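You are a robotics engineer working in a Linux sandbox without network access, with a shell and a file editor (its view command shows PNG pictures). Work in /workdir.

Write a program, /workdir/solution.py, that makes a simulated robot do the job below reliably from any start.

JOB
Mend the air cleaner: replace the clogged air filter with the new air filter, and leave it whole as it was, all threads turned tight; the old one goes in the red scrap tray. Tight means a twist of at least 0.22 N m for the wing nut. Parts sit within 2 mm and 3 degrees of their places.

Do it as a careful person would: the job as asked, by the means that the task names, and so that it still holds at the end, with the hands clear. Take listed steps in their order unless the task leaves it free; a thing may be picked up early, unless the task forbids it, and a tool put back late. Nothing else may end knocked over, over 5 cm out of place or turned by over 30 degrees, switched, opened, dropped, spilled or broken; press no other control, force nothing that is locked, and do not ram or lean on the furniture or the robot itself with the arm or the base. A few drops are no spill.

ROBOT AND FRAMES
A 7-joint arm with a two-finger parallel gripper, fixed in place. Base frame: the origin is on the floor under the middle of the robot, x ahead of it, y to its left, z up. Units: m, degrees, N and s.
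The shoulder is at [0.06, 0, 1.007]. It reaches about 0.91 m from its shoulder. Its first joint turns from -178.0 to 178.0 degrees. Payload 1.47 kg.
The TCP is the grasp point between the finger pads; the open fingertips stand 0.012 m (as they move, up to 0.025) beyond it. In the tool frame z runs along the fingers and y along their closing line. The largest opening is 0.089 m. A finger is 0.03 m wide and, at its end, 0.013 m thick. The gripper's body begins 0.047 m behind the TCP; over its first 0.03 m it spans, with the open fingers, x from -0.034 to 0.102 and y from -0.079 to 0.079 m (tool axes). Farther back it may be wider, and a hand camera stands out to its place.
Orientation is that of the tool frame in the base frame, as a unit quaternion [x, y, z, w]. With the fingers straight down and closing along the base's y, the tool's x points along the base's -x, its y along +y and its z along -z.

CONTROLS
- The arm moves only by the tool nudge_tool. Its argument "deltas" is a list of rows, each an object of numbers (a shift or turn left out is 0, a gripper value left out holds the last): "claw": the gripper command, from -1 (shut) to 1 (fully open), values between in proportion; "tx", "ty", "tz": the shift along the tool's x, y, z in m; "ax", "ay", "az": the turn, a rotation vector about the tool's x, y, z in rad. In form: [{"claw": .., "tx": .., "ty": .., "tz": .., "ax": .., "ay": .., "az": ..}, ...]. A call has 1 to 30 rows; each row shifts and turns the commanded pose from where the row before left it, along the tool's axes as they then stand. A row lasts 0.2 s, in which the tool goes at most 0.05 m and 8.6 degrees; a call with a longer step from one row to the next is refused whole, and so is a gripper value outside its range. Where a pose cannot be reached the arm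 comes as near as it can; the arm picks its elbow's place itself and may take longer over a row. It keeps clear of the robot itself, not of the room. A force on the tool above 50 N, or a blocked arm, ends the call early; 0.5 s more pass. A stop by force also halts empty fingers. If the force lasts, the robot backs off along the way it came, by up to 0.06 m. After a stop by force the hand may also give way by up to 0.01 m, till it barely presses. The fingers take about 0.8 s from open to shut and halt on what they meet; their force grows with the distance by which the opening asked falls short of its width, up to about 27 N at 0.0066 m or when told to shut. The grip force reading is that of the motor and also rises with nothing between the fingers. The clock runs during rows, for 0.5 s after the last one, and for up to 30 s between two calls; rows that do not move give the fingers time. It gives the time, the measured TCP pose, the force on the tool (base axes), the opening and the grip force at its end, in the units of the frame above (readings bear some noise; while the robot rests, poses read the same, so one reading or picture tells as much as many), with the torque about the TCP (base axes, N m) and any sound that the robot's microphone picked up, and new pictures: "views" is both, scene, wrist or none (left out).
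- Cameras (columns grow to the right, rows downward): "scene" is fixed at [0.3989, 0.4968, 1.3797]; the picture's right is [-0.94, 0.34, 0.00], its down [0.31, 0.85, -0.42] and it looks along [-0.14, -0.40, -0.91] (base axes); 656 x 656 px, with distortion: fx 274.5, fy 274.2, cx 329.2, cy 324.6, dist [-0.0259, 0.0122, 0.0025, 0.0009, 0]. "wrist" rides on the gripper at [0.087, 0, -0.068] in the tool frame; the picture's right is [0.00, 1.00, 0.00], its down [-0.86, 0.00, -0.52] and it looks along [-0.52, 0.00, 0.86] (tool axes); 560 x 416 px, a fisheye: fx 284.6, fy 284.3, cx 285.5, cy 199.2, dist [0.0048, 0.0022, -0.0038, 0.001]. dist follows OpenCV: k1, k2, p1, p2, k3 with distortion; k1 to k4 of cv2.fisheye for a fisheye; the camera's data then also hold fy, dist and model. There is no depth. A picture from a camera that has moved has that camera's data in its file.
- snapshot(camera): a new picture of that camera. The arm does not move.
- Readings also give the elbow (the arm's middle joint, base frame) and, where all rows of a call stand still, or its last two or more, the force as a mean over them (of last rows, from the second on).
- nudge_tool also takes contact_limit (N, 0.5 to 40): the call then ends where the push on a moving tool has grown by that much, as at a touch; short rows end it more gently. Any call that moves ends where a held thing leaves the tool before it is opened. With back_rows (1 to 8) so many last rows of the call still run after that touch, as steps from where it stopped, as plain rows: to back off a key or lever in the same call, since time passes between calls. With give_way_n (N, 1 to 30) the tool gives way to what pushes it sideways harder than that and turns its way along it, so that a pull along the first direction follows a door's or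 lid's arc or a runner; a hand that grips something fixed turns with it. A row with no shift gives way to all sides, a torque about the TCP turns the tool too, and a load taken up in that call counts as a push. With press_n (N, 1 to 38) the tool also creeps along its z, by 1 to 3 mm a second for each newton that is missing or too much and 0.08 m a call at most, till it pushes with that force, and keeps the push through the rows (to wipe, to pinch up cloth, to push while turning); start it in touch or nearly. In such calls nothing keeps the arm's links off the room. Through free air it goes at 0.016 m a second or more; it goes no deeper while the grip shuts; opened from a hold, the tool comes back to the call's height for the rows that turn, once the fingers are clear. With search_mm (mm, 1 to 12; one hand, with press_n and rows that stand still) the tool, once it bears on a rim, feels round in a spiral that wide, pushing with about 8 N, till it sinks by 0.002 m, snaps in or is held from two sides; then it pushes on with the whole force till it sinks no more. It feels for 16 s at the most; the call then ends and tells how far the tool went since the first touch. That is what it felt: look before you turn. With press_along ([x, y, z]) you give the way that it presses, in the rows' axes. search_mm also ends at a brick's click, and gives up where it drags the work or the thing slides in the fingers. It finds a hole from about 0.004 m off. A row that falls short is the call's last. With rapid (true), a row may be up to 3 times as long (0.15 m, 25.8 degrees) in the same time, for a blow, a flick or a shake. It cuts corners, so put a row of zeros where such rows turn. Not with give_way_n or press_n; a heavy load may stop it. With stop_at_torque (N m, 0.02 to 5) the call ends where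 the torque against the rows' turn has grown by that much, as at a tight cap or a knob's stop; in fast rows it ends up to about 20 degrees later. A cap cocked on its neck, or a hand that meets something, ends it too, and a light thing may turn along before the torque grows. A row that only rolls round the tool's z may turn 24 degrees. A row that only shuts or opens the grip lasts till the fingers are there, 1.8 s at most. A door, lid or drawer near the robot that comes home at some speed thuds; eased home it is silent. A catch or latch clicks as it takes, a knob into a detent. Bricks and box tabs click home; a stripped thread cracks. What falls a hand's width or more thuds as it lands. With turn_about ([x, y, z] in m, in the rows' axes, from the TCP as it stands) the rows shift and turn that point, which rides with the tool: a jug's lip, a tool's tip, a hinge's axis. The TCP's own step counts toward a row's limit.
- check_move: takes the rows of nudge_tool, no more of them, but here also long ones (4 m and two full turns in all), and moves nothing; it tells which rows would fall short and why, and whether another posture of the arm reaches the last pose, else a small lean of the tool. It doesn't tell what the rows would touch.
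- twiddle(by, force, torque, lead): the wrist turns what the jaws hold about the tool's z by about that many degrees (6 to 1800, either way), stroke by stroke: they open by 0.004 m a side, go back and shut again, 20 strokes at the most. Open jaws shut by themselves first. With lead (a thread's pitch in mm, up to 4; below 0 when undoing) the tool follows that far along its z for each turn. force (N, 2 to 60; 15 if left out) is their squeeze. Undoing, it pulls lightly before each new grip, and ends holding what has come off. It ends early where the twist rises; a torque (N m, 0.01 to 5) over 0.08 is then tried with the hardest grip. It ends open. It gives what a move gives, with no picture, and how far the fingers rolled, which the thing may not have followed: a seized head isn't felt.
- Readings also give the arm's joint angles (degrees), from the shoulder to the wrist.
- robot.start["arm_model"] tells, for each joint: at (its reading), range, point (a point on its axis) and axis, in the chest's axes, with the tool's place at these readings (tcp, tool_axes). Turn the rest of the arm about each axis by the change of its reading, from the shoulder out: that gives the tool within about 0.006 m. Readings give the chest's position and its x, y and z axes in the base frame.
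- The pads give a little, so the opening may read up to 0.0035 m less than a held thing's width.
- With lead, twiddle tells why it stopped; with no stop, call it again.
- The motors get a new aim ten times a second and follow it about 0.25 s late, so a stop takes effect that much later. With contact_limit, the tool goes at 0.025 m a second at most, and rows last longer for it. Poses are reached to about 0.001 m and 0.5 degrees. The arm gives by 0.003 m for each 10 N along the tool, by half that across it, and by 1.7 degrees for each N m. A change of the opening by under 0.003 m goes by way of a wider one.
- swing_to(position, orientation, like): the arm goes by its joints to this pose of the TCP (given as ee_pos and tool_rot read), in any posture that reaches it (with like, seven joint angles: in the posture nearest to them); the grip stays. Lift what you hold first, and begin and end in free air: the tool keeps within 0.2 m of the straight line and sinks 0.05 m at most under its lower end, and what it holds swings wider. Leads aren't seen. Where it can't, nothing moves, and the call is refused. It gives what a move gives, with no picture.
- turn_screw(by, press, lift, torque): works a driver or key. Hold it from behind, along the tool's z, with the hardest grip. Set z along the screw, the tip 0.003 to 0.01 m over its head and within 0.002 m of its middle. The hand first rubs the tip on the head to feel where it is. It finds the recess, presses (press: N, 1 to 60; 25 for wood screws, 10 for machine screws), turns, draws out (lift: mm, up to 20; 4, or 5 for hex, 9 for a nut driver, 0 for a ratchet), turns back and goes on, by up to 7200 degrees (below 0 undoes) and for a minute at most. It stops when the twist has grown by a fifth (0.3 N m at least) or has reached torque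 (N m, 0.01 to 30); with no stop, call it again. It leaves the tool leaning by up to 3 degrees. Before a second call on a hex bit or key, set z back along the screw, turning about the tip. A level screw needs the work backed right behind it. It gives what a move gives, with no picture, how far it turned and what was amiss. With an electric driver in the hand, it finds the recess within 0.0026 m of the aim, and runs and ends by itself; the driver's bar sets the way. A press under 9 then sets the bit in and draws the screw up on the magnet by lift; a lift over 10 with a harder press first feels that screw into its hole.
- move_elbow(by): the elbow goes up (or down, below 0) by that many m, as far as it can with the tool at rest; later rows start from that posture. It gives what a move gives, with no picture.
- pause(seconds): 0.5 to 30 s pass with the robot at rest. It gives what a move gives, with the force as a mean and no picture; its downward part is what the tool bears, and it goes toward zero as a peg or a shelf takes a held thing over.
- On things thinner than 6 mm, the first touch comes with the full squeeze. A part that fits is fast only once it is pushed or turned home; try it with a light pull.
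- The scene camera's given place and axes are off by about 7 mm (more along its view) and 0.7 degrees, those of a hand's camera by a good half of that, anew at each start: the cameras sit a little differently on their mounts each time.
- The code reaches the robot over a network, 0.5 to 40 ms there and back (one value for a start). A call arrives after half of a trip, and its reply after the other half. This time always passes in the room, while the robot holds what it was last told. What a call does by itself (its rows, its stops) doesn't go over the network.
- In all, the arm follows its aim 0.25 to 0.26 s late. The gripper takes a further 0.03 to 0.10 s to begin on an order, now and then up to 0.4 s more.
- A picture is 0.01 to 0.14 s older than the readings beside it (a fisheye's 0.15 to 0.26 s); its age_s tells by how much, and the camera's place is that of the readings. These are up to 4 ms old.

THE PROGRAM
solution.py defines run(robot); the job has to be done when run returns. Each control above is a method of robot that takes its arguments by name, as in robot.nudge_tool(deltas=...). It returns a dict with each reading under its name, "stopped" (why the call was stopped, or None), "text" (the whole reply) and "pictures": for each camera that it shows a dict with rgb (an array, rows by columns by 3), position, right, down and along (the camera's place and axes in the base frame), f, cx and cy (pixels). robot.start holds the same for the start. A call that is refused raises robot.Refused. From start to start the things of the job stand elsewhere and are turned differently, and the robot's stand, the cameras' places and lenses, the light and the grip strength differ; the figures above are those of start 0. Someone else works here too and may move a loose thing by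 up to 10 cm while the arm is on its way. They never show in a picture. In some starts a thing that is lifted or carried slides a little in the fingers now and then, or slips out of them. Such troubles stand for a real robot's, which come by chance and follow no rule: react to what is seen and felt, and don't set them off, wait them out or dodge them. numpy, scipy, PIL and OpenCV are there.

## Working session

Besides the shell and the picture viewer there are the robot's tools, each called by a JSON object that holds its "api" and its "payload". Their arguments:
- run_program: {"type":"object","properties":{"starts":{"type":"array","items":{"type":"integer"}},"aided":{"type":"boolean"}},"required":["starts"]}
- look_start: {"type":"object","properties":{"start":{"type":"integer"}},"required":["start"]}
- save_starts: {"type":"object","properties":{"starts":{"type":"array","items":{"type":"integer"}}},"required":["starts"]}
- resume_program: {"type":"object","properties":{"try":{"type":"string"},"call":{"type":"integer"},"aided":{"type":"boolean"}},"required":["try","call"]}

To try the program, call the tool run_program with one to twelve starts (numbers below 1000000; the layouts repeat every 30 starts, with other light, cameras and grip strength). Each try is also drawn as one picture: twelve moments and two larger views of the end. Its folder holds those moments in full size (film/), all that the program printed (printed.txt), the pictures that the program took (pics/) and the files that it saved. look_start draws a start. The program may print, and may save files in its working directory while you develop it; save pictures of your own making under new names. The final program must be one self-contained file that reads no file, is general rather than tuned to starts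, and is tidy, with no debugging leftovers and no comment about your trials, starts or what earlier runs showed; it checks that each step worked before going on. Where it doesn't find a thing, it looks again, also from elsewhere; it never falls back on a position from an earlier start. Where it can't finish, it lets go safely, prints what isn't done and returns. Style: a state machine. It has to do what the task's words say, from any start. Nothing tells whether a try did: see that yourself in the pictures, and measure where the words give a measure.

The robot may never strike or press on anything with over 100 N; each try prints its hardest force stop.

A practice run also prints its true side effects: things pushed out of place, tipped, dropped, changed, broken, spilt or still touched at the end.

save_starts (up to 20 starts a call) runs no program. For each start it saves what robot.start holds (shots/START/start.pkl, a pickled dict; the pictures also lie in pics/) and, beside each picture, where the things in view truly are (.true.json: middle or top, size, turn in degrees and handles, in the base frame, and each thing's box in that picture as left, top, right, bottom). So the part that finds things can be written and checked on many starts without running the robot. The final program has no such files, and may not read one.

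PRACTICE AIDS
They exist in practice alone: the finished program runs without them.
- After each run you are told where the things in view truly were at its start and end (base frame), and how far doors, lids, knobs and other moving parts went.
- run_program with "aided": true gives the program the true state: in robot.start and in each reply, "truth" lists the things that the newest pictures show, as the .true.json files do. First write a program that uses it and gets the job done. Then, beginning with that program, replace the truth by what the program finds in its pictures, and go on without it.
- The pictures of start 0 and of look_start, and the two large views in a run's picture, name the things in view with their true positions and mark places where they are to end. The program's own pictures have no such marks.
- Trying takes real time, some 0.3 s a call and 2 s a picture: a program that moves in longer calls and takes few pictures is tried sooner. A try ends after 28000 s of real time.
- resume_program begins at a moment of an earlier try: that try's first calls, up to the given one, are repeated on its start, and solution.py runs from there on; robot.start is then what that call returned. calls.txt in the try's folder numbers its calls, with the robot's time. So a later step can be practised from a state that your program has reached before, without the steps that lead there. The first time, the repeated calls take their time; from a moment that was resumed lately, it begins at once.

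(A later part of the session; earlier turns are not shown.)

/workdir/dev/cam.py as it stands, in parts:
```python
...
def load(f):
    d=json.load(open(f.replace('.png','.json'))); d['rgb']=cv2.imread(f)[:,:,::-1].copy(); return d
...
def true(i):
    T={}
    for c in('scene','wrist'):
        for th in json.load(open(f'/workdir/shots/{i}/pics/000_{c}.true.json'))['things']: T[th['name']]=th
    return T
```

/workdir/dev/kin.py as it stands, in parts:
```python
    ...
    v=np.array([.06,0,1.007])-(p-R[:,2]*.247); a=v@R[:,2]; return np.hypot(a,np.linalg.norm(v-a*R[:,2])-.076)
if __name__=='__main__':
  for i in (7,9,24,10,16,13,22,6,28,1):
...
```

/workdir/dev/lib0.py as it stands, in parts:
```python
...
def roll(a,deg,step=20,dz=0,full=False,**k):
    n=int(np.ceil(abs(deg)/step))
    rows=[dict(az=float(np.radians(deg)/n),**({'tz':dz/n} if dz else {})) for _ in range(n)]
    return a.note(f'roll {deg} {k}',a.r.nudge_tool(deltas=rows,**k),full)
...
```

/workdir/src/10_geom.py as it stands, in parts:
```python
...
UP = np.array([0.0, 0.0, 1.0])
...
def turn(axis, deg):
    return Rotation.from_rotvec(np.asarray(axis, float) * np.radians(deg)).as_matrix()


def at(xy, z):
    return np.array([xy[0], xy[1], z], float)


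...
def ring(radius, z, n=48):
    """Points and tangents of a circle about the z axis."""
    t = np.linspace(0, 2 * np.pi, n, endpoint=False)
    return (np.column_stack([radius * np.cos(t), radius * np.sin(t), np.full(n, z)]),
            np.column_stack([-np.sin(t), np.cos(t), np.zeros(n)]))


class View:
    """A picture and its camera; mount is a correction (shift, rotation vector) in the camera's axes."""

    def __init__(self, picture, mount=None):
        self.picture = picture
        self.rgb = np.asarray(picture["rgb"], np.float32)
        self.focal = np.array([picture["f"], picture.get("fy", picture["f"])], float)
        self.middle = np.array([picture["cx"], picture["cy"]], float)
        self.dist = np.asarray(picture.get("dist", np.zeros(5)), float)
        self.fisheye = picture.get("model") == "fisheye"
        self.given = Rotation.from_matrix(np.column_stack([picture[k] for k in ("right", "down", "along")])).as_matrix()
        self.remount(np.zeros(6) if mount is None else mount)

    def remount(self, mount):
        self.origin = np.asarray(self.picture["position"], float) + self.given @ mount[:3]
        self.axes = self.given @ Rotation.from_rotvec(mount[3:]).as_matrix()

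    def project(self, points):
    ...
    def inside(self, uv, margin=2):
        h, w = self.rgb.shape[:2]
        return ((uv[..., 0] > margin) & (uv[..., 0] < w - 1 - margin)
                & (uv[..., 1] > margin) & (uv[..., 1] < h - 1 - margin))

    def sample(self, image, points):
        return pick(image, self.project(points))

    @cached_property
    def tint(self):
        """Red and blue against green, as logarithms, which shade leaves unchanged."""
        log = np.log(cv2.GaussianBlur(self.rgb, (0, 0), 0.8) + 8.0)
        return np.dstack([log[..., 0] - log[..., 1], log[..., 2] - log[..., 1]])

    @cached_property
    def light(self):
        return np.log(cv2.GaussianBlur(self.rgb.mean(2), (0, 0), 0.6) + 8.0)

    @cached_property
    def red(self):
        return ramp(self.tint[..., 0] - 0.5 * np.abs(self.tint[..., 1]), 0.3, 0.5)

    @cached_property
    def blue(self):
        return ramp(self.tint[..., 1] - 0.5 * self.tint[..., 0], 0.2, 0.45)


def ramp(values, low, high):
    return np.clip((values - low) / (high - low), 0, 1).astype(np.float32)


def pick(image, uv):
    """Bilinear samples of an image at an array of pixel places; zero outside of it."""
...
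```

```bash
cd /workdir && cat dev/e8.py dev/cam.py dev/mont.py dev/crop.py dev/short.sh; ls runs/010_start31 runs/010_start31/pics; cat runs/010_start31/printed.txt | head -40
```

```text
def run(robot):
    T={t['name']:t for t in robot.start['truth']}
    a=Arm(robot)
    def rep(tag,s): print(tag,a.now['t'],a.pos.round(4),'az %.1f lean %.1f'%(a.az,a.lean),a.now['joint angles'],s)
    v=View(robot.start['pictures']['scene'])
    tray=[f for f in find_trays(v,(0,0),1.0,.74) if .3<flat(f[1],(.06,0))<.9][0][1]
    rep('up',a.go(at(a.pos,max(a.pos[2],1.12))))
    b=a.bearing(tray)
    rep('swing',a.swing(at(tray,1.10)-heading(b)*.055,b,22)); a.look()
    c=np.array(T['air cleaner cover']['centre']); psi=T['air cleaner cover']['yaw']; b=a.bearing(c)
    p=at(c,1.03); rep('over',a.go(p,b,a.least_lean(p,b))); a.look()
    for z,rel in((.95,110),(.95,0),(.95,-110),(.90,-90),(.90,90)):
        p=at(c,z); rep('cal',a.go(p,b-rel,a.least_lean(p,b-rel,FULL_SPAN))); a.look()
    p=at(c-heading(psi)*.2,.98); az=a.bearing(p)-np.clip(a.roll_at(p,psi-90),-140,140)
    rep('side',a.go(p,az,a.least_lean(p,az))); a.look()
    f=np.array(T['new air filter']['centre']); p=at(f,.86); az=a.bearing(p)-np.clip(a.roll_at(p,psi-90),-140,140)
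    a.go(at(f,.93),az,a.least_lean(at(f,.93),az))
    rep('filt',a.go(p,az,a.least_lean(p,az))); a.look()
import json,numpy as np,cv2,pickle
np.set_printoptions(precision=4, suppress=True, linewidth=160)
def load(f):
    d=json.load(open(f.replace('.png','.json'))); d['rgb']=cv2.imread(f)[:,:,::-1].copy(); return d
def project(d,P):
    R=np.array([d['right'],d['down'],d['along']]); q=(np.asarray(P)-np.array(d['position']))@R.T
    k=d['dist']
    if d['model']=='fisheye':
        r=np.hypot(q[...,0],q[...,1])+1e-12; t=np.arctan2(r,q[...,2]); t2=t*t
        s=t*(1+t2*(k[0]+t2*(k[1]+t2*(k[2]+t2*k[3]))))/r; x,y=q[...,0]*s,q[...,1]*s
    else:
        z=np.maximum(q[...,2],1e-3); a,b=q[...,0]/z,q[...,1]/z; r2=a*a+b*b; g=1+r2*(k[0]+r2*(k[1]+r2*k[4]))
        x=a*g+2*k[2]*a*b+k[3]*(r2+2*a*a); y=b*g+k[2]*(r2+2*b*b)+2*k[3]*a*b
    return np.stack([d['f']*x+d['cx'],d['fy']*y+d['cy']],-1)
def true(i):
    T={}
    for c in('scene','wrist'):
        for th in json.load(open(f'/workdir/shots/{i}/pics/000_{c}.true.json'))['things']: T[th['name']]=th
    return T
import sys,cv2,numpy as np,glob
# mont.py out cols scale files...
out,cols,sc=sys.argv[1],int(sys.argv[2]),float(sys.argv[3])
fs=sys.argv[4:]
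ims=[]
for f in fs:
    im=cv2.imread(f); im=cv2.resize(im,None,fx=sc,fy=sc,interpolation=cv2.INTER_CUBIC if sc>1 else cv2.INTER_AREA)
    cv2.putText(im,f.split('/')[1][:22]+'/'+f.split('/')[-1],(5,15),0,0.5,(0,255,255),1); ims.append(im)
h=max(i.shape[0] for i in ims); w=max(i.shape[1] for i in ims)
rows=(len(ims)+cols-1)//cols
M=np.zeros((rows*h,cols*w,3),np.uint8)
for k,im in enumerate(ims): M[k//cols*h:k//cols*h+im.shape[0],k%cols*w:k%cols*w+im.shape[1]]=im
cv2.imwrite(out,M)
import sys,cv2,numpy as np
# crop.py out cols scale file:x0,y0,x1,y1 ...
out,cols,sc=sys.argv[1],int(sys.argv[2]),float(sys.argv[3]); ims=[]
for a in sys.argv[4:]:
    f,b=a.split(':'); x0,y0,x1,y1=map(int,b.split(','))
    im=cv2.resize(cv2.imread(f)[y0:y1,x0:x1],None,fx=sc,fy=sc,interpolation=cv2.INTER_CUBIC); ims.append(im)
h=max(i.shape[0] for i in ims); w=max(i.shape[1] for i in ims)
rows=(len(ims)+cols-1)//cols
M=np.zeros((rows*h,cols*w,3),np.uint8)
for k,im in enumerate(ims): M[k//cols*h:k//cols*h+im.shape[0],k%cols*w:k%cols*w+im.shape[1]]=im
cv2.imwrite(out,M)
#!/bin/bash
cat $1/printed.txt | grep -v -E 'snap' | sed 's/q=\[.*\] stop/stop/; s/stop=None//; s/: the force on.*//; s/.size.*, .yaw/yaw/; s/ff=[0-9.]*//; s/{.name.: //; s/.foot_top_z.//' | cut -c1-150
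runs/010_start31:
calls.txt
film
film.png
pics
printed.txt
solution.py

runs/010_start31/pics:
000_scene.json
000_scene.png
000_wrist.json
000_wrist.png
003_wrist.json
003_wrist.png
006_wrist.json
006_wrist.png
008_wrist.json
008_wrist.png
011_wrist.json
011_wrist.png
013_wrist.json
013_wrist.png
015_wrist.json
015_wrist.png
018_wrist.json
018_wrist.png
020_wrist.json
020_wrist.png
024_wrist.json
024_wrist.png
up 0.9 [0.1736 0.4941 1.1201] az 180.0 lean 0.0 [76.1, 7.0, 1.0, 83.3, -0.1, 89.7, -102.9] None
swing 3.6 [0.3604 0.4893 1.101 ] az 58.3 lean 22.3 [66.0, 1.4, -7.6, 101.1, 0.3, 55.4, -0.1] None
over 6.2 [0.5254 0.4156 1.0304] az 41.7 lean -0.3 [49.9, 33.1, -13.3, 61.6, 6.9, 86.3, -3.4] None
cal 9.9 [0.528  0.4144 0.9486] az -68.5 lean -0.3 [62.6, 35.1, -30.7, 75.9, 18.0, 73.6, 100.0] None
cal 14.3 [0.5278 0.4116 0.9496] az 41.7 lean 0.0 [50.2, 32.0, -12.3, 76.6, 6.5, 72.1, -4.0] None
cal 17.9 [0.5266 0.4148 0.9494] az 151.6 lean 0.2 [37.5, 32.0, 5.7, 76.0, -3.0, 72.3, -108.5] None
cal 19.1 [0.5272 0.4147 0.9015] az 131.5 lean -0.0 [39.7, 33.4, 2.6, 81.7, -1.6, 64.8, -89.0] None
cal 24.4 [0.5267 0.4148 0.8978] az -48.5 lean 0.0 [62.4, 36.9, -28.7, 81.3, 18.2, 66.6, 79.8] None
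side 27.6 [0.6687 0.272  0.9809] az 45.2 lean 1.9 [31.6, 42.2, -14.5, 55.6, 10.6, 81.5, -25.7] None
filt 29.5 [0.6227 0.2804 0.862 ] az 44.8 lean -0.1 [38.1, 37.8, -15.8, 82.7, 11.0, 61.2, -24.7] None
```

```bash
cd /workdir && python dev/mont.py /tmp/m.png 3 1 $(ls runs/010_start31/pics/*wrist.png | tail -9) && python dev/mont.py /tmp/m2.png 4 0.8 $(for s in 31 32 33 36 37 42 43 47 49 52 55 58; do ls runs/010_start$s/pics/*wrist.png | sed -n 2p; done)
```

```text
(no output)
```

View /tmp/m.png

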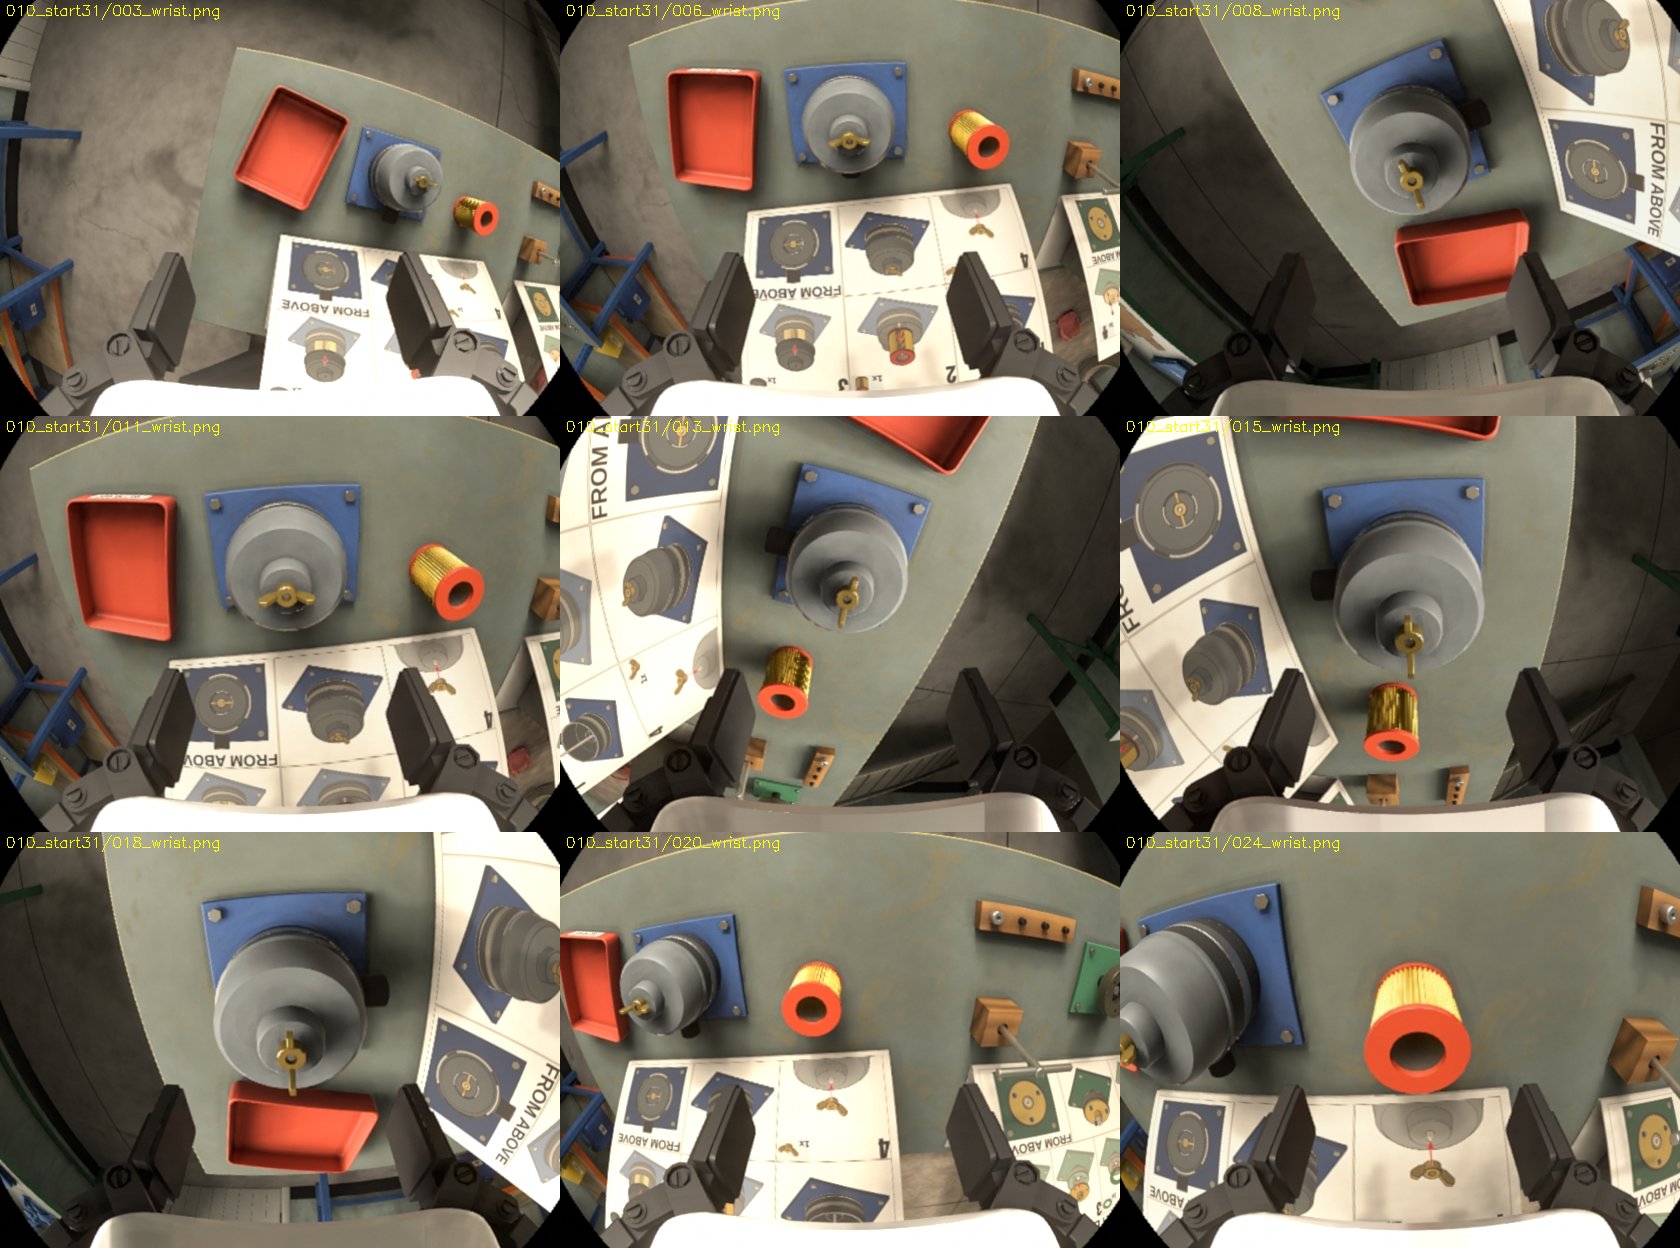

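View /tmp/m2.png

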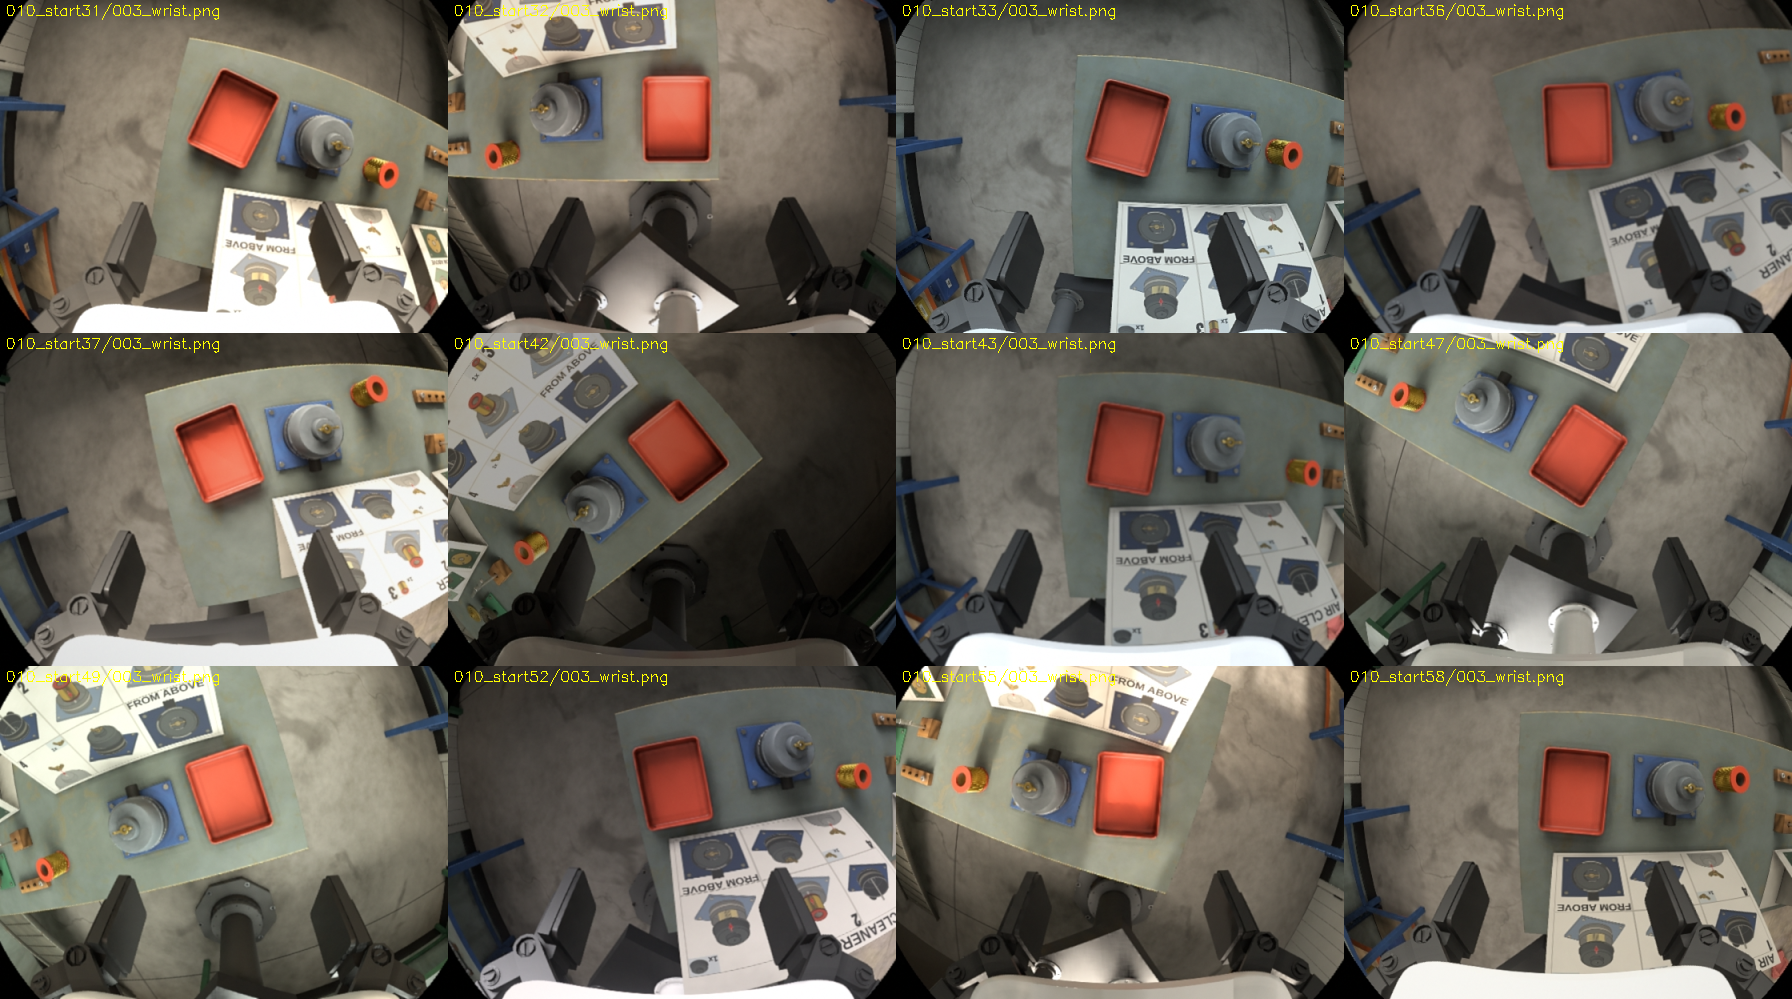

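```bash
cd /workdir && python - <<'E'
import sys; sys.path.insert(0,'dev')
from cam import *
T=true(1)
for k,v in T.items(): print(k,{a:b for a,b in v.items() if a not in('box','name')})
E
python dev/crop.py /tmp/m.png 3 3.2 runs/010_start31/pics/011_wrist.png:195,55,375,235 runs/010_start31/pics/018_wrist.png:195,50,395,275 runs/010_start31/pics/015_wrist.png:185,50,385,275 runs/010_start31/pics/020_wrist.png:40,70,200,220 runs/010_start31/pics/024_wrist.png:0,40,200,270 runs/010_start31/pics/024_wrist.png:220,120,380,280
```

```text
new air filter {'centre': [0.625, 0.277, 0.775], 'size': [0.057, 0.057, 0.07], 'yaw': 180.0, 'tilt': 0, 'foot_top_z': [0.74, 0.81]}
air cleaner cover {'centre': [0.527, 0.414, 0.814], 'size': [0.104, 0.104, 0.055], 'yaw': 135.0, 'tilt': 0, 'foot_top_z': [0.787, 0.842]}
wing nut {'centre': [0.527, 0.414, 0.851], 'size': [0.038, 0.015, 0.018], 'yaw': 135.0, 'tilt': 0, 'foot_top_z': [0.842, 0.86]}
scrap {'top': [0.399, 0.542, 0.744], 'size': [0.119, 0.154], 'yaw': 122.0}
air cleaner leaflet {'centre': [0.404, 0.22, 0.873], 'size': [0.42, 0.193, 0.265], 'yaw': 139.0, 'tilt': 0, 'foot_top_z': [0.74, 1.005]}
short socket wrench {'centre': [0.757, 0.092, 0.807], 'size': [0.014, 0.1, 0.126], 'yaw': -135.0, 'tilt': 0, 'foot_top_z': [0.744, 0.87]}
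```

View /tmp/m.png

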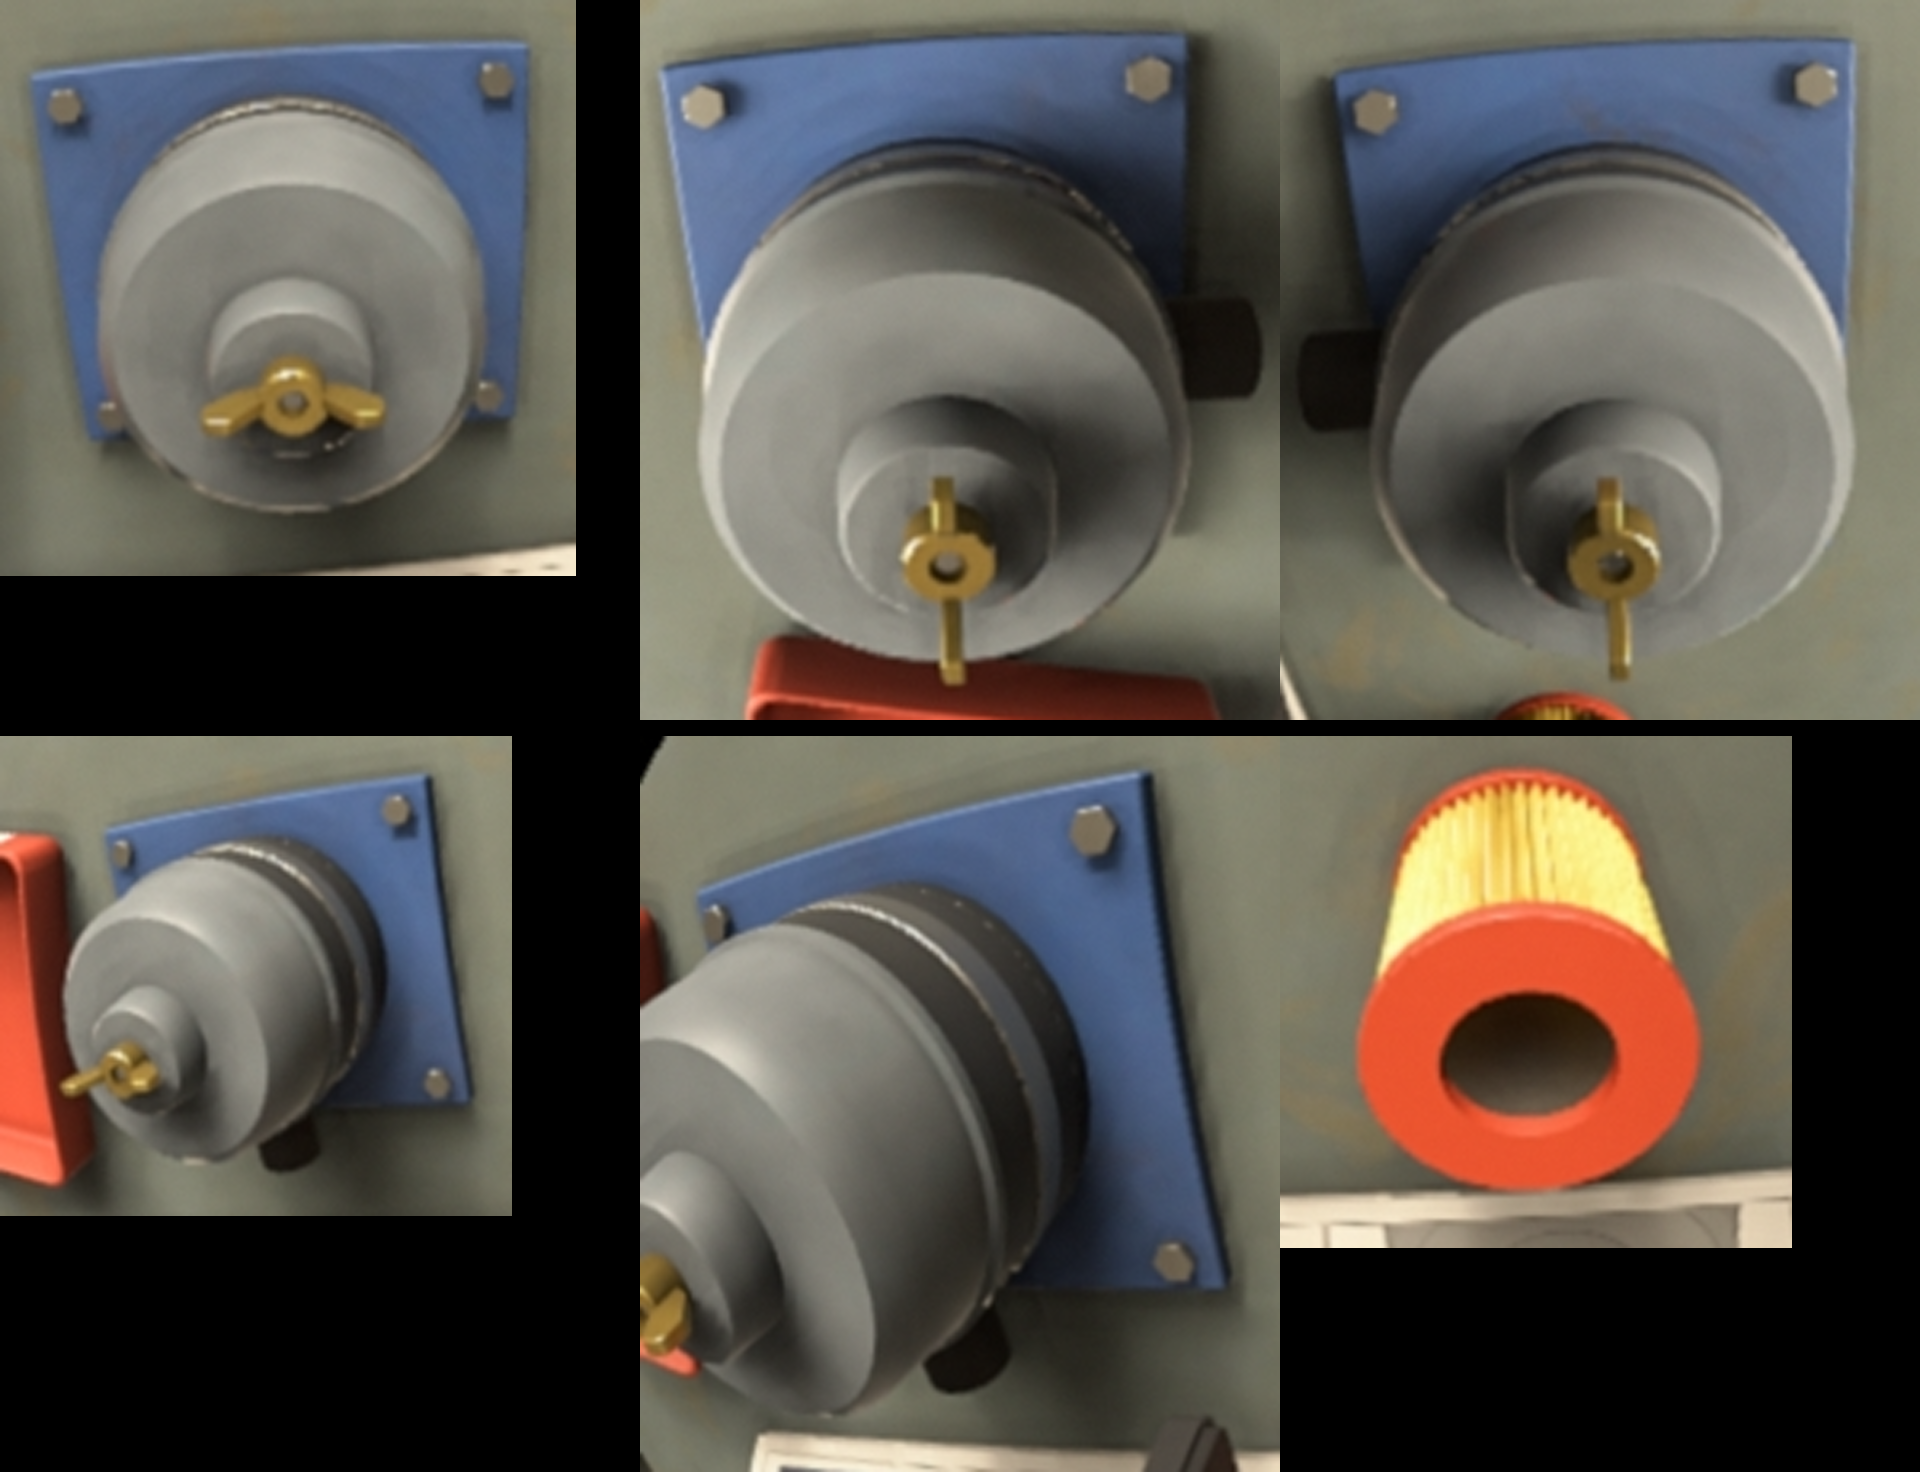

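```bash
cd /workdir && cat runs/010_start31/pics/011_wrist.json; echo; python - <<'E'
import sys,pickle; sys.path.insert(0,'dev')
s=pickle.load(open('shots/1/start.pkl','rb'))
print(s.keys()); print({k:v for k,v in s['pictures']['wrist'].items() if k!='rgb'})
E
ls runs/006_start0/pics runs/007_start0/pics | grep png | tr '\n' ' '; python dev/mont.py /tmp/m.png 4 0.85 $(ls runs/006_start0/pics/*wrist.png | tail -12)
```

```text
{"position": [0.5925, 0.4694, 1.0179], "right": [0.6646, -0.7471, 0.0053], "down": [-0.641, -0.5665, 0.518], "along": [-0.3839, -0.3477, -0.8554], "f": 284.6, "cx": 285.5, "cy": 199.2, "fy": 284.3, "dist": [0.0048, 0.0022, -0.0038, 0.001], "model": "fisheye", "age_s": 0.166}
dict_keys(['stopped', 'text', 't', 'ee_pos', 'tool_rot', 'contact_force', 'ft_torque', 'finger_gap', 'finger_force', 'joint angles', 'elbow', 'chest position', 'chest axes', 'pictures', 'arm_model'])
{'position': array([ 0.377 , -0.0038,  1.2077]), 'right': array([1.e-03, 1.e+00, 5.e-04]), 'down': array([ 0.8565, -0.0011,  0.516 ]), 'along': array([ 0.516 , -0.    , -0.8565]), 'f': 284.6, 'cx': 285.5, 'cy': 199.2, 'fy': 284.3, 'dist': array([ 0.0048,  0.0022, -0.0038,  0.001 ]), 'model': 'fisheye', 'age_s': 0.201}
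140_wrist.png 143_wrist.png 146_wrist.png 151_wrist.png 153_wrist.png 156_wrist.png 159_wrist.png 164_wrist.png 167_wrist.png 171_wrist.png 175_wrist.png 177_wrist.png 179_wrist.png 182_wrist.png 184_wrist.png 186_wrist.png 194_wrist.png 198_wrist.png 203_wrist.png 205_wrist.png 207_wrist.png 210_wrist.png 216_wrist.png 217_scene.png 218_scene.png 223_wrist.png 226_wrist.png 231_wrist.png 235_wrist.png 239_wrist.png 246_wrist.png 258_wrist.png 266_wrist.png 268_wrist.png 272_wrist.png 279_wrist.png 288_wrist.png 292_wrist.png 294_wrist.png 297_wrist.png 299_wrist.png 378_wrist.png 
```

View /tmp/m.png

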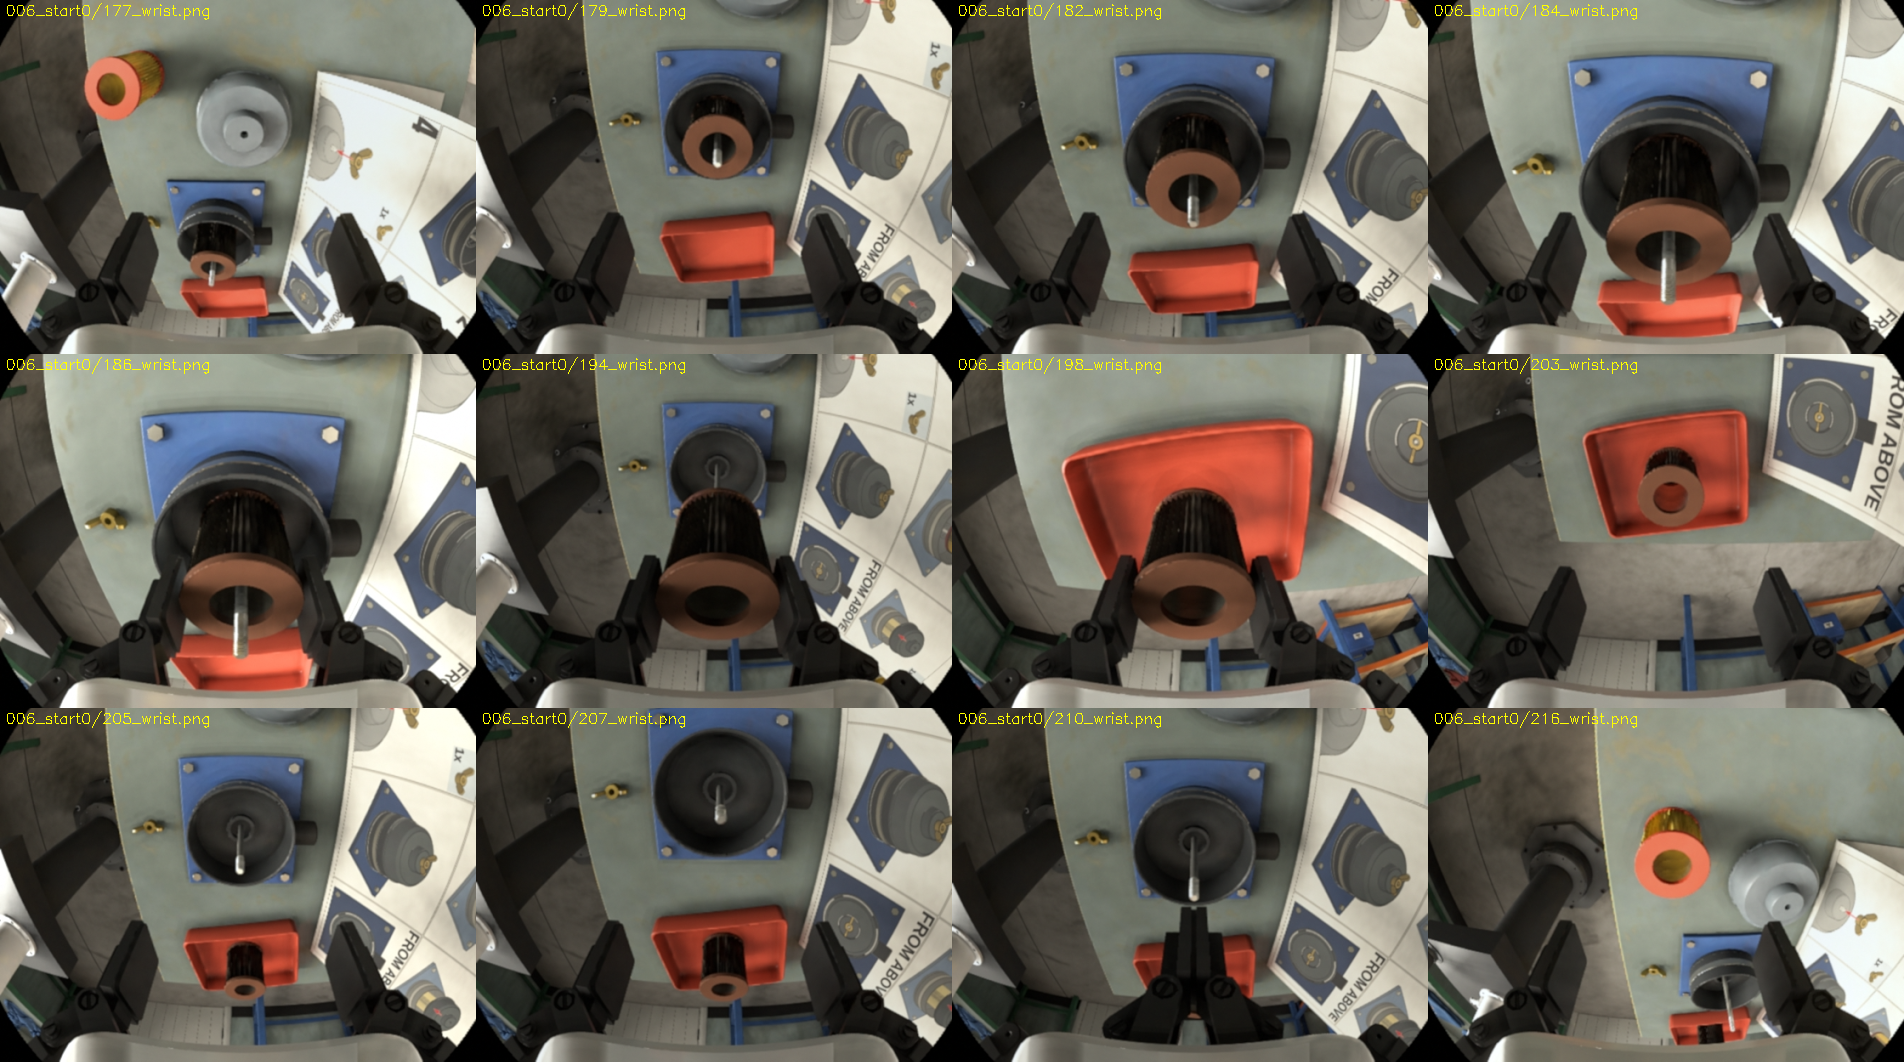

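```bash
cd /workdir && cat > src/15_fit.py <<'E'


# ---------------------------------------------------------------- outlines

def box(x, y, z):
    return np.array([(a, b, c) for a in x for b in y for c in z], float)


def turned(*profile):
    """The corners of a round solid from its (radius, height) pairs."""
    return np.vstack([ring(radius, z)[0] for radius, z in profile])


def hull(view, solid):
    """The corners of a convex solid that make its outline, and their places in a pinhole picture."""
    q = (solid - view.origin) @ view.axes
    xy = q[:, :2] / np.maximum(q[:, 2:], 1e-3)
    order = cv2.convexHull((xy * 1000).astype(np.float32), returnPoints=False)[:, 0]
    return solid[order], xy[order]


def covered(view, points, solid):
    q = (points - view.origin) @ view.axes
    xy = q[:, :2] / np.maximum(q[:, 2:], 1e-3)
    corners = hull(view, solid)[1]
    side, to = np.roll(corners, -1, 0) - corners, xy[:, None] - corners
    return (side[:, 0] * to[..., 1] - side[:, 1] * to[..., 0] > 0).all(1)


def outline(view, solids, hiders=(), spacing=2.0):
    """Points and tangents of the outline of a group of convex solids, where no hider covers it."""
    points, tangents = [], []
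    for solid in solids:
        corners = hull(view, solid)[0]
        corners = np.vstack([corners, corners[:1]])
        run = np.r_[0, np.cumsum(np.linalg.norm(np.diff(view.project(corners), axis=0), axis=1) + 1e-9)]
        stops = np.linspace(0, run[-1], int(np.clip(run[-1] / spacing, 8, 160)), endpoint=False) + 0.01
        side = np.searchsorted(run, stops) - 1
        along = corners[side + 1] - corners[side]
        here = corners[side] + along * ((stops - run[side]) / np.diff(run)[side])[:, None]
        keep = view.inside(view.project(here), 8)
        for other in [s for s in solids if s is not solid] + list(hiders):
            keep &= ~covered(view, here, other)
        points.append(here[keep])
        tangents.append(along[keep] / np.linalg.norm(along[keep], axis=1, keepdims=True))
    return np.vstack(points), np.vstack(tangents)


def edge_marks(view, image, points, tangents, reach):
    """The steepest fall of the image across each outline point: pixel, outward normal, steepness.

    In an image of several channels any change counts as a fall.
    """
    uv = view.project(points)
    along = view.project(points + 1e-4 * tangents) - uv
    along /= np.linalg.norm(along, axis=1, keepdims=True) + 1e-12
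    normal = along[:, ::-1] * [1, -1]
    steps = np.arange(-reach - 1.0, reach + 1.25, 0.5)
    across = uv[:, None] + normal[:, None] * steps[:, None]
    profile = sum(pick(image, across + side * along[:, None]) for side in (-1, 0, 1)) / 3
    fall = profile[:, :-2] - profile[:, 2:]
    fall = np.linalg.norm(fall, axis=2) if fall.ndim == 3 else fall
    best = np.argmax((fall * (1 - 0.4 * (steps[1:-1] / (reach + 0.5)) ** 2))[:, 1:-1], 1) + 1
    before, peak, after = (fall[np.arange(len(best)), best + k] for k in (-1, 0, 1))
    shift = np.clip(0.5 * (before - after) / np.minimum(before - 2 * peak + after, -1e-6), -1, 1)
    return uv + normal * (steps[best + 1] + 0.5 * shift)[:, None], normal, np.maximum(peak, 0)


def fit(place, sights, guess, spread, reaches):
    """Fits the outlines of parts to their pictures; gives the values and the share of the outlines that agrees.

    sights are (view, part) pairs, and place(values, view, part) gives the part's turn and shift.
    """
    guess, spread = np.asarray(guess, float), np.asarray(spread, float)
    scaled = np.zeros(len(guess))

    def misses(scaled, marks):
        for view, part, local, uv, normal, weight in marks:
            rot, shift = place(guess + scaled * spread, view, part)
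            yield ((view.project(local @ rot.T + shift) - uv) * normal).sum(1), weight

    def cost(scaled, marks, scale):
        terms = [weight * np.sign(miss) * scale * np.sqrt(np.log1p((miss / scale) ** 2))
                 for miss, weight in misses(scaled, marks)]
        return np.concatenate(terms + [scaled])

    for reach in reaches:
        marks = []
        for view, part in sights:
            rot, shift = place(guess + scaled * spread, view, part)
            for image, points, tangents in part.edges(view, rot, shift):
                if len(points):
                    uv, normal, steep = edge_marks(view, image, points, tangents, reach)
                    marks.append((view, part, (points - shift) @ rot, uv, normal, np.clip(steep / part.steep, 0, 1)))
        if not marks:
            return guess, 0.0
        scaled = least_squares(cost, scaled, args=(marks, max(reach / 4, 0.5)), method="lm", max_nfev=12 * len(guess)).x
    miss, weight = (np.concatenate(column) for column in zip(*misses(scaled, marks)))
    return guess + scaled * spread, float(np.mean((np.abs(miss) < 1.0) & (weight > 0.4)))


class Part:
    """Convex solids whose common outline shows in one of a view's images."""

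    def __init__(self, image, steep, solids, hiders=(), holes=(), rims=()):
        self.image, self.steep = image, steep
        self.solids, self.hiders, self.holes, self.rims = solids, hiders, holes, rims

    def edges(self, view, rot, shift):
        def put(solids):
            return [solid @ rot.T + shift for solid in solids]

        image, hiders = getattr(view, self.image), put(self.hiders) + view.fingers
        yield (image, *outline(view, put(self.solids), hiders))
        for hole in put(self.holes):
            points, tangents = outline(view, [hole], hiders)
            yield image, points, -tangents
        for rim in put(self.rims):
            yield (image, *outline(view, [rim], hiders))
E
cat > dev/pv.py <<'E'
import sys,glob,time; sys.path.insert(0,'/workdir/dev')
from cam import load,true
exec(''.join(open(f).read() for f in sorted(glob.glob('/workdir/src/[0-4]*.py'))))
np.set_printoptions(precision=4, suppress=True, linewidth=170)
STARTS=[31,32,33,36,37,42,43,47,49,52,55,58]
def pics(s): return sorted(glob.glob(f'/workdir/runs/010_start{s}/pics/*wrist.png'))[1:]
def draw(view,items,box=None,sc=3,pad=15):
    pts=[(view.project(p),c) for p,c in items if len(p)]
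    if box is None:
        a=np.vstack([p for p,c in pts]); box=np.r_[np.maximum(a.min(0)-pad,0),a.max(0)+pad].astype(int)
    x0,y0,x1,y1=box
    im=cv2.resize(view.rgb[y0:y1,x0:x1,::-1].astype(np.uint8),None,fx=sc,fy=sc,interpolation=cv2.INTER_CUBIC)
    for p,c in pts:
        for u in p: cv2.circle(im,tuple(np.round(((u-[x0,y0]+.5)*sc-.5)*16).astype(int).tolist()),14,c,-1,cv2.LINE_AA,4)
    return im
def sheet(ims,cols,out='/tmp/m.png'):
    h=max(i.shape[0] for i in ims); w=max(i.shape[1] for i in ims); rows=(len(ims)+cols-1)//cols
    M=np.zeros((rows*h,cols*w,3),np.uint8)
    for k,im in enumerate(ims): M[k//cols*h:k//cols*h+im.shape[0],k%cols*w:k%cols*w+im.shape[1]]=im
    cv2.imwrite(out,M)
E
python - <<'E'
import re
s=open('src/10_geom.py').read()
s=s.replace('''        self.remount(np.zeros(6) if mount is None else mount)
''','''        self.fingers = list(fingers)
        self.remount(np.zeros(6) if mount is None else mount)
''').replace("def __init__(self, picture, mount=None):","def __init__(self, picture, mount=None, fingers=()):")
s=s.replace('''

def ramp(''','''
    @cached_property
    def brass(self):
        return ramp(0.5 * self.tint[..., 0] - self.tint[..., 1], 0.4, 0.7)

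    def blend(self, weights):
        """A mix of the channels over the brightness around."""
        around = cv2.GaussianBlur(self.rgb.mean(2), (0, 0), 6.0) + 10.0
        return cv2.GaussianBlur(self.rgb @ np.float32(weights), (0, 0), 0.6) / around

    @cached_property
    def blueness(self):
        return self.blend([-0.6, -0.4, 1.0])

    @cached_property
    def warmth(self):
        return self.blend([0.7, 0.3, -1.0])

    @cached_property
    def redness(self):
        return self.blend([1.0, -0.8, -0.2])


def ramp(''')
open('src/10_geom.py','w').write(s)
E
cat > /tmp/t1.py <<'E'
exec(open('/workdir/dev/pv.py').read())
def parts(d):
    px,py,pz,hr0,hr1,hz=d[:6]
    plate=Part('blueness',.12,[box((-px,px),(-py,py),(0,pz))],hiders=[turned((.055,.005),(.056,.065),(.05,.09),(.024,.125)),box((-.016,.016),(.04,.085),(.005,.04))])
    w=np.array(d[6:16]).reshape(-1,2); t=d[16]
    wing=np.array([(x,y,z) for x,z in w for y in(-t,t)])
    nut=Part('warmth',.12,[turned((hr0,0),(hr1,hz)),wing,wing*[-1,-1,1]])
    return plate,nut
D=np.array([.075,.065,.008,.0075,.0075,.010, .006,.001,.016,.007,.019,.017,.015,.018,.006,.009,.00175])
plate,nut=parts(D)
def place(v,view,part):
    view.remount(v[:6])
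    if part is plate: return turn(UP,v[8]),at(v[6:8],.74)
    return turn(UP,v[9]),at(v[6:8],.842)
if __name__=='__main__':
  out={}
  for s in STARTS:
    T=true(s%30)['air cleaner cover']; c=T['centre']
    V=[View(load(f)) for f in pics(s)[1:7]]
    t=time.time()
    g=np.r_[np.zeros(6),c[0],c[1],T['yaw'],T['yaw']]
    x,q=fit(place,[(v,p) for v in V for p in(plate,nut)],g,[.004]*3+[.007]*3+[.01,.01,5,10],(10,6,3,2,2))
    print(s,(x[:3]*1e3).round(2),np.degrees(x[3:6]).round(2),((x[6:8]-g[6:8])*1e3).round(2),(x[8:]-g[8:]).round(2),round(q,2),round(time.time()-t,1))
    out[s]=x
    if s==31:
        ims=[]
        for v in V:
            it=[]
            for p in(plate,nut):
                for im,P,_ in p.edges(v,*place(x,v,p)): it.append((P,(0,0,255)))
            ims.append(draw(v,it))
        sheet(ims,3)
  import pickle; pickle.dump(out,open('/tmp/cal.pkl','wb'))
E
python /tmp/t1.py
```

```text
31 [-2.57 -1.1  -6.66] [-0.22  0.06  0.27] [ 0.25 -0.9 ] [-0.12 -0.4 ] 0.81 2.4
32 [-1.57  2.85  8.41] [-0.41 -0.16 -0.01] [-0.33 -0.27] [-0.27 -0.45] 0.67 2.4
33 [-0.09 -5.36  2.51] [-0.27 -0.47 -0.1 ] [1.54 0.  ] [-0.39 -1.23] 0.65 2.3
36 [-0.66 -2.02 -1.75] [ 0.09 -0.18  0.49] [-0.39  1.34] [-0.8  -1.54] 0.67 1.8
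37 [ 0.84  1.84 -1.45] [-0.15  0.84  0.71] [-0.66 -0.79] [-0.22 -0.64] 0.65 2.5
42 [1.48 4.35 0.83] [ 0.11 -0.32 -0.19] [0.56 0.03] [-0.41 -0.2 ] 0.63 3.7
43 [ 3.41  2.49 -0.82] [ 0.04 -0.37  0.17] [-0.62  0.26] [-0.8  -1.17] 0.71 3.8
47 [-1.89 -4.89 -5.18] [-0.98  0.02  0.03] [0.4  0.09] [ 0.12 -0.17] 0.67 1.2
49 [-0.84 -2.88  0.83] [0.27 0.26 0.16] [-0.23 -0.2 ] [-0.59 -0.64] 0.66 1.3
52 [-2.18 -1.59  0.37] [-0.69  0.46 -0.46] [-0.16  0.59] [ 0.12 -0.68] 0.66 1.5
55 [-2.34 -4.03 -7.36] [-0.45  0.38  0.12] [-0.06  0.63] [0.23 0.32] 0.75 1.0
58 [ 3.3   2.87 -3.77] [-0.03  0.16 -0.06] [ 0.61 -0.1 ] [ 0.43 -0.15] 0.69 2.4
```

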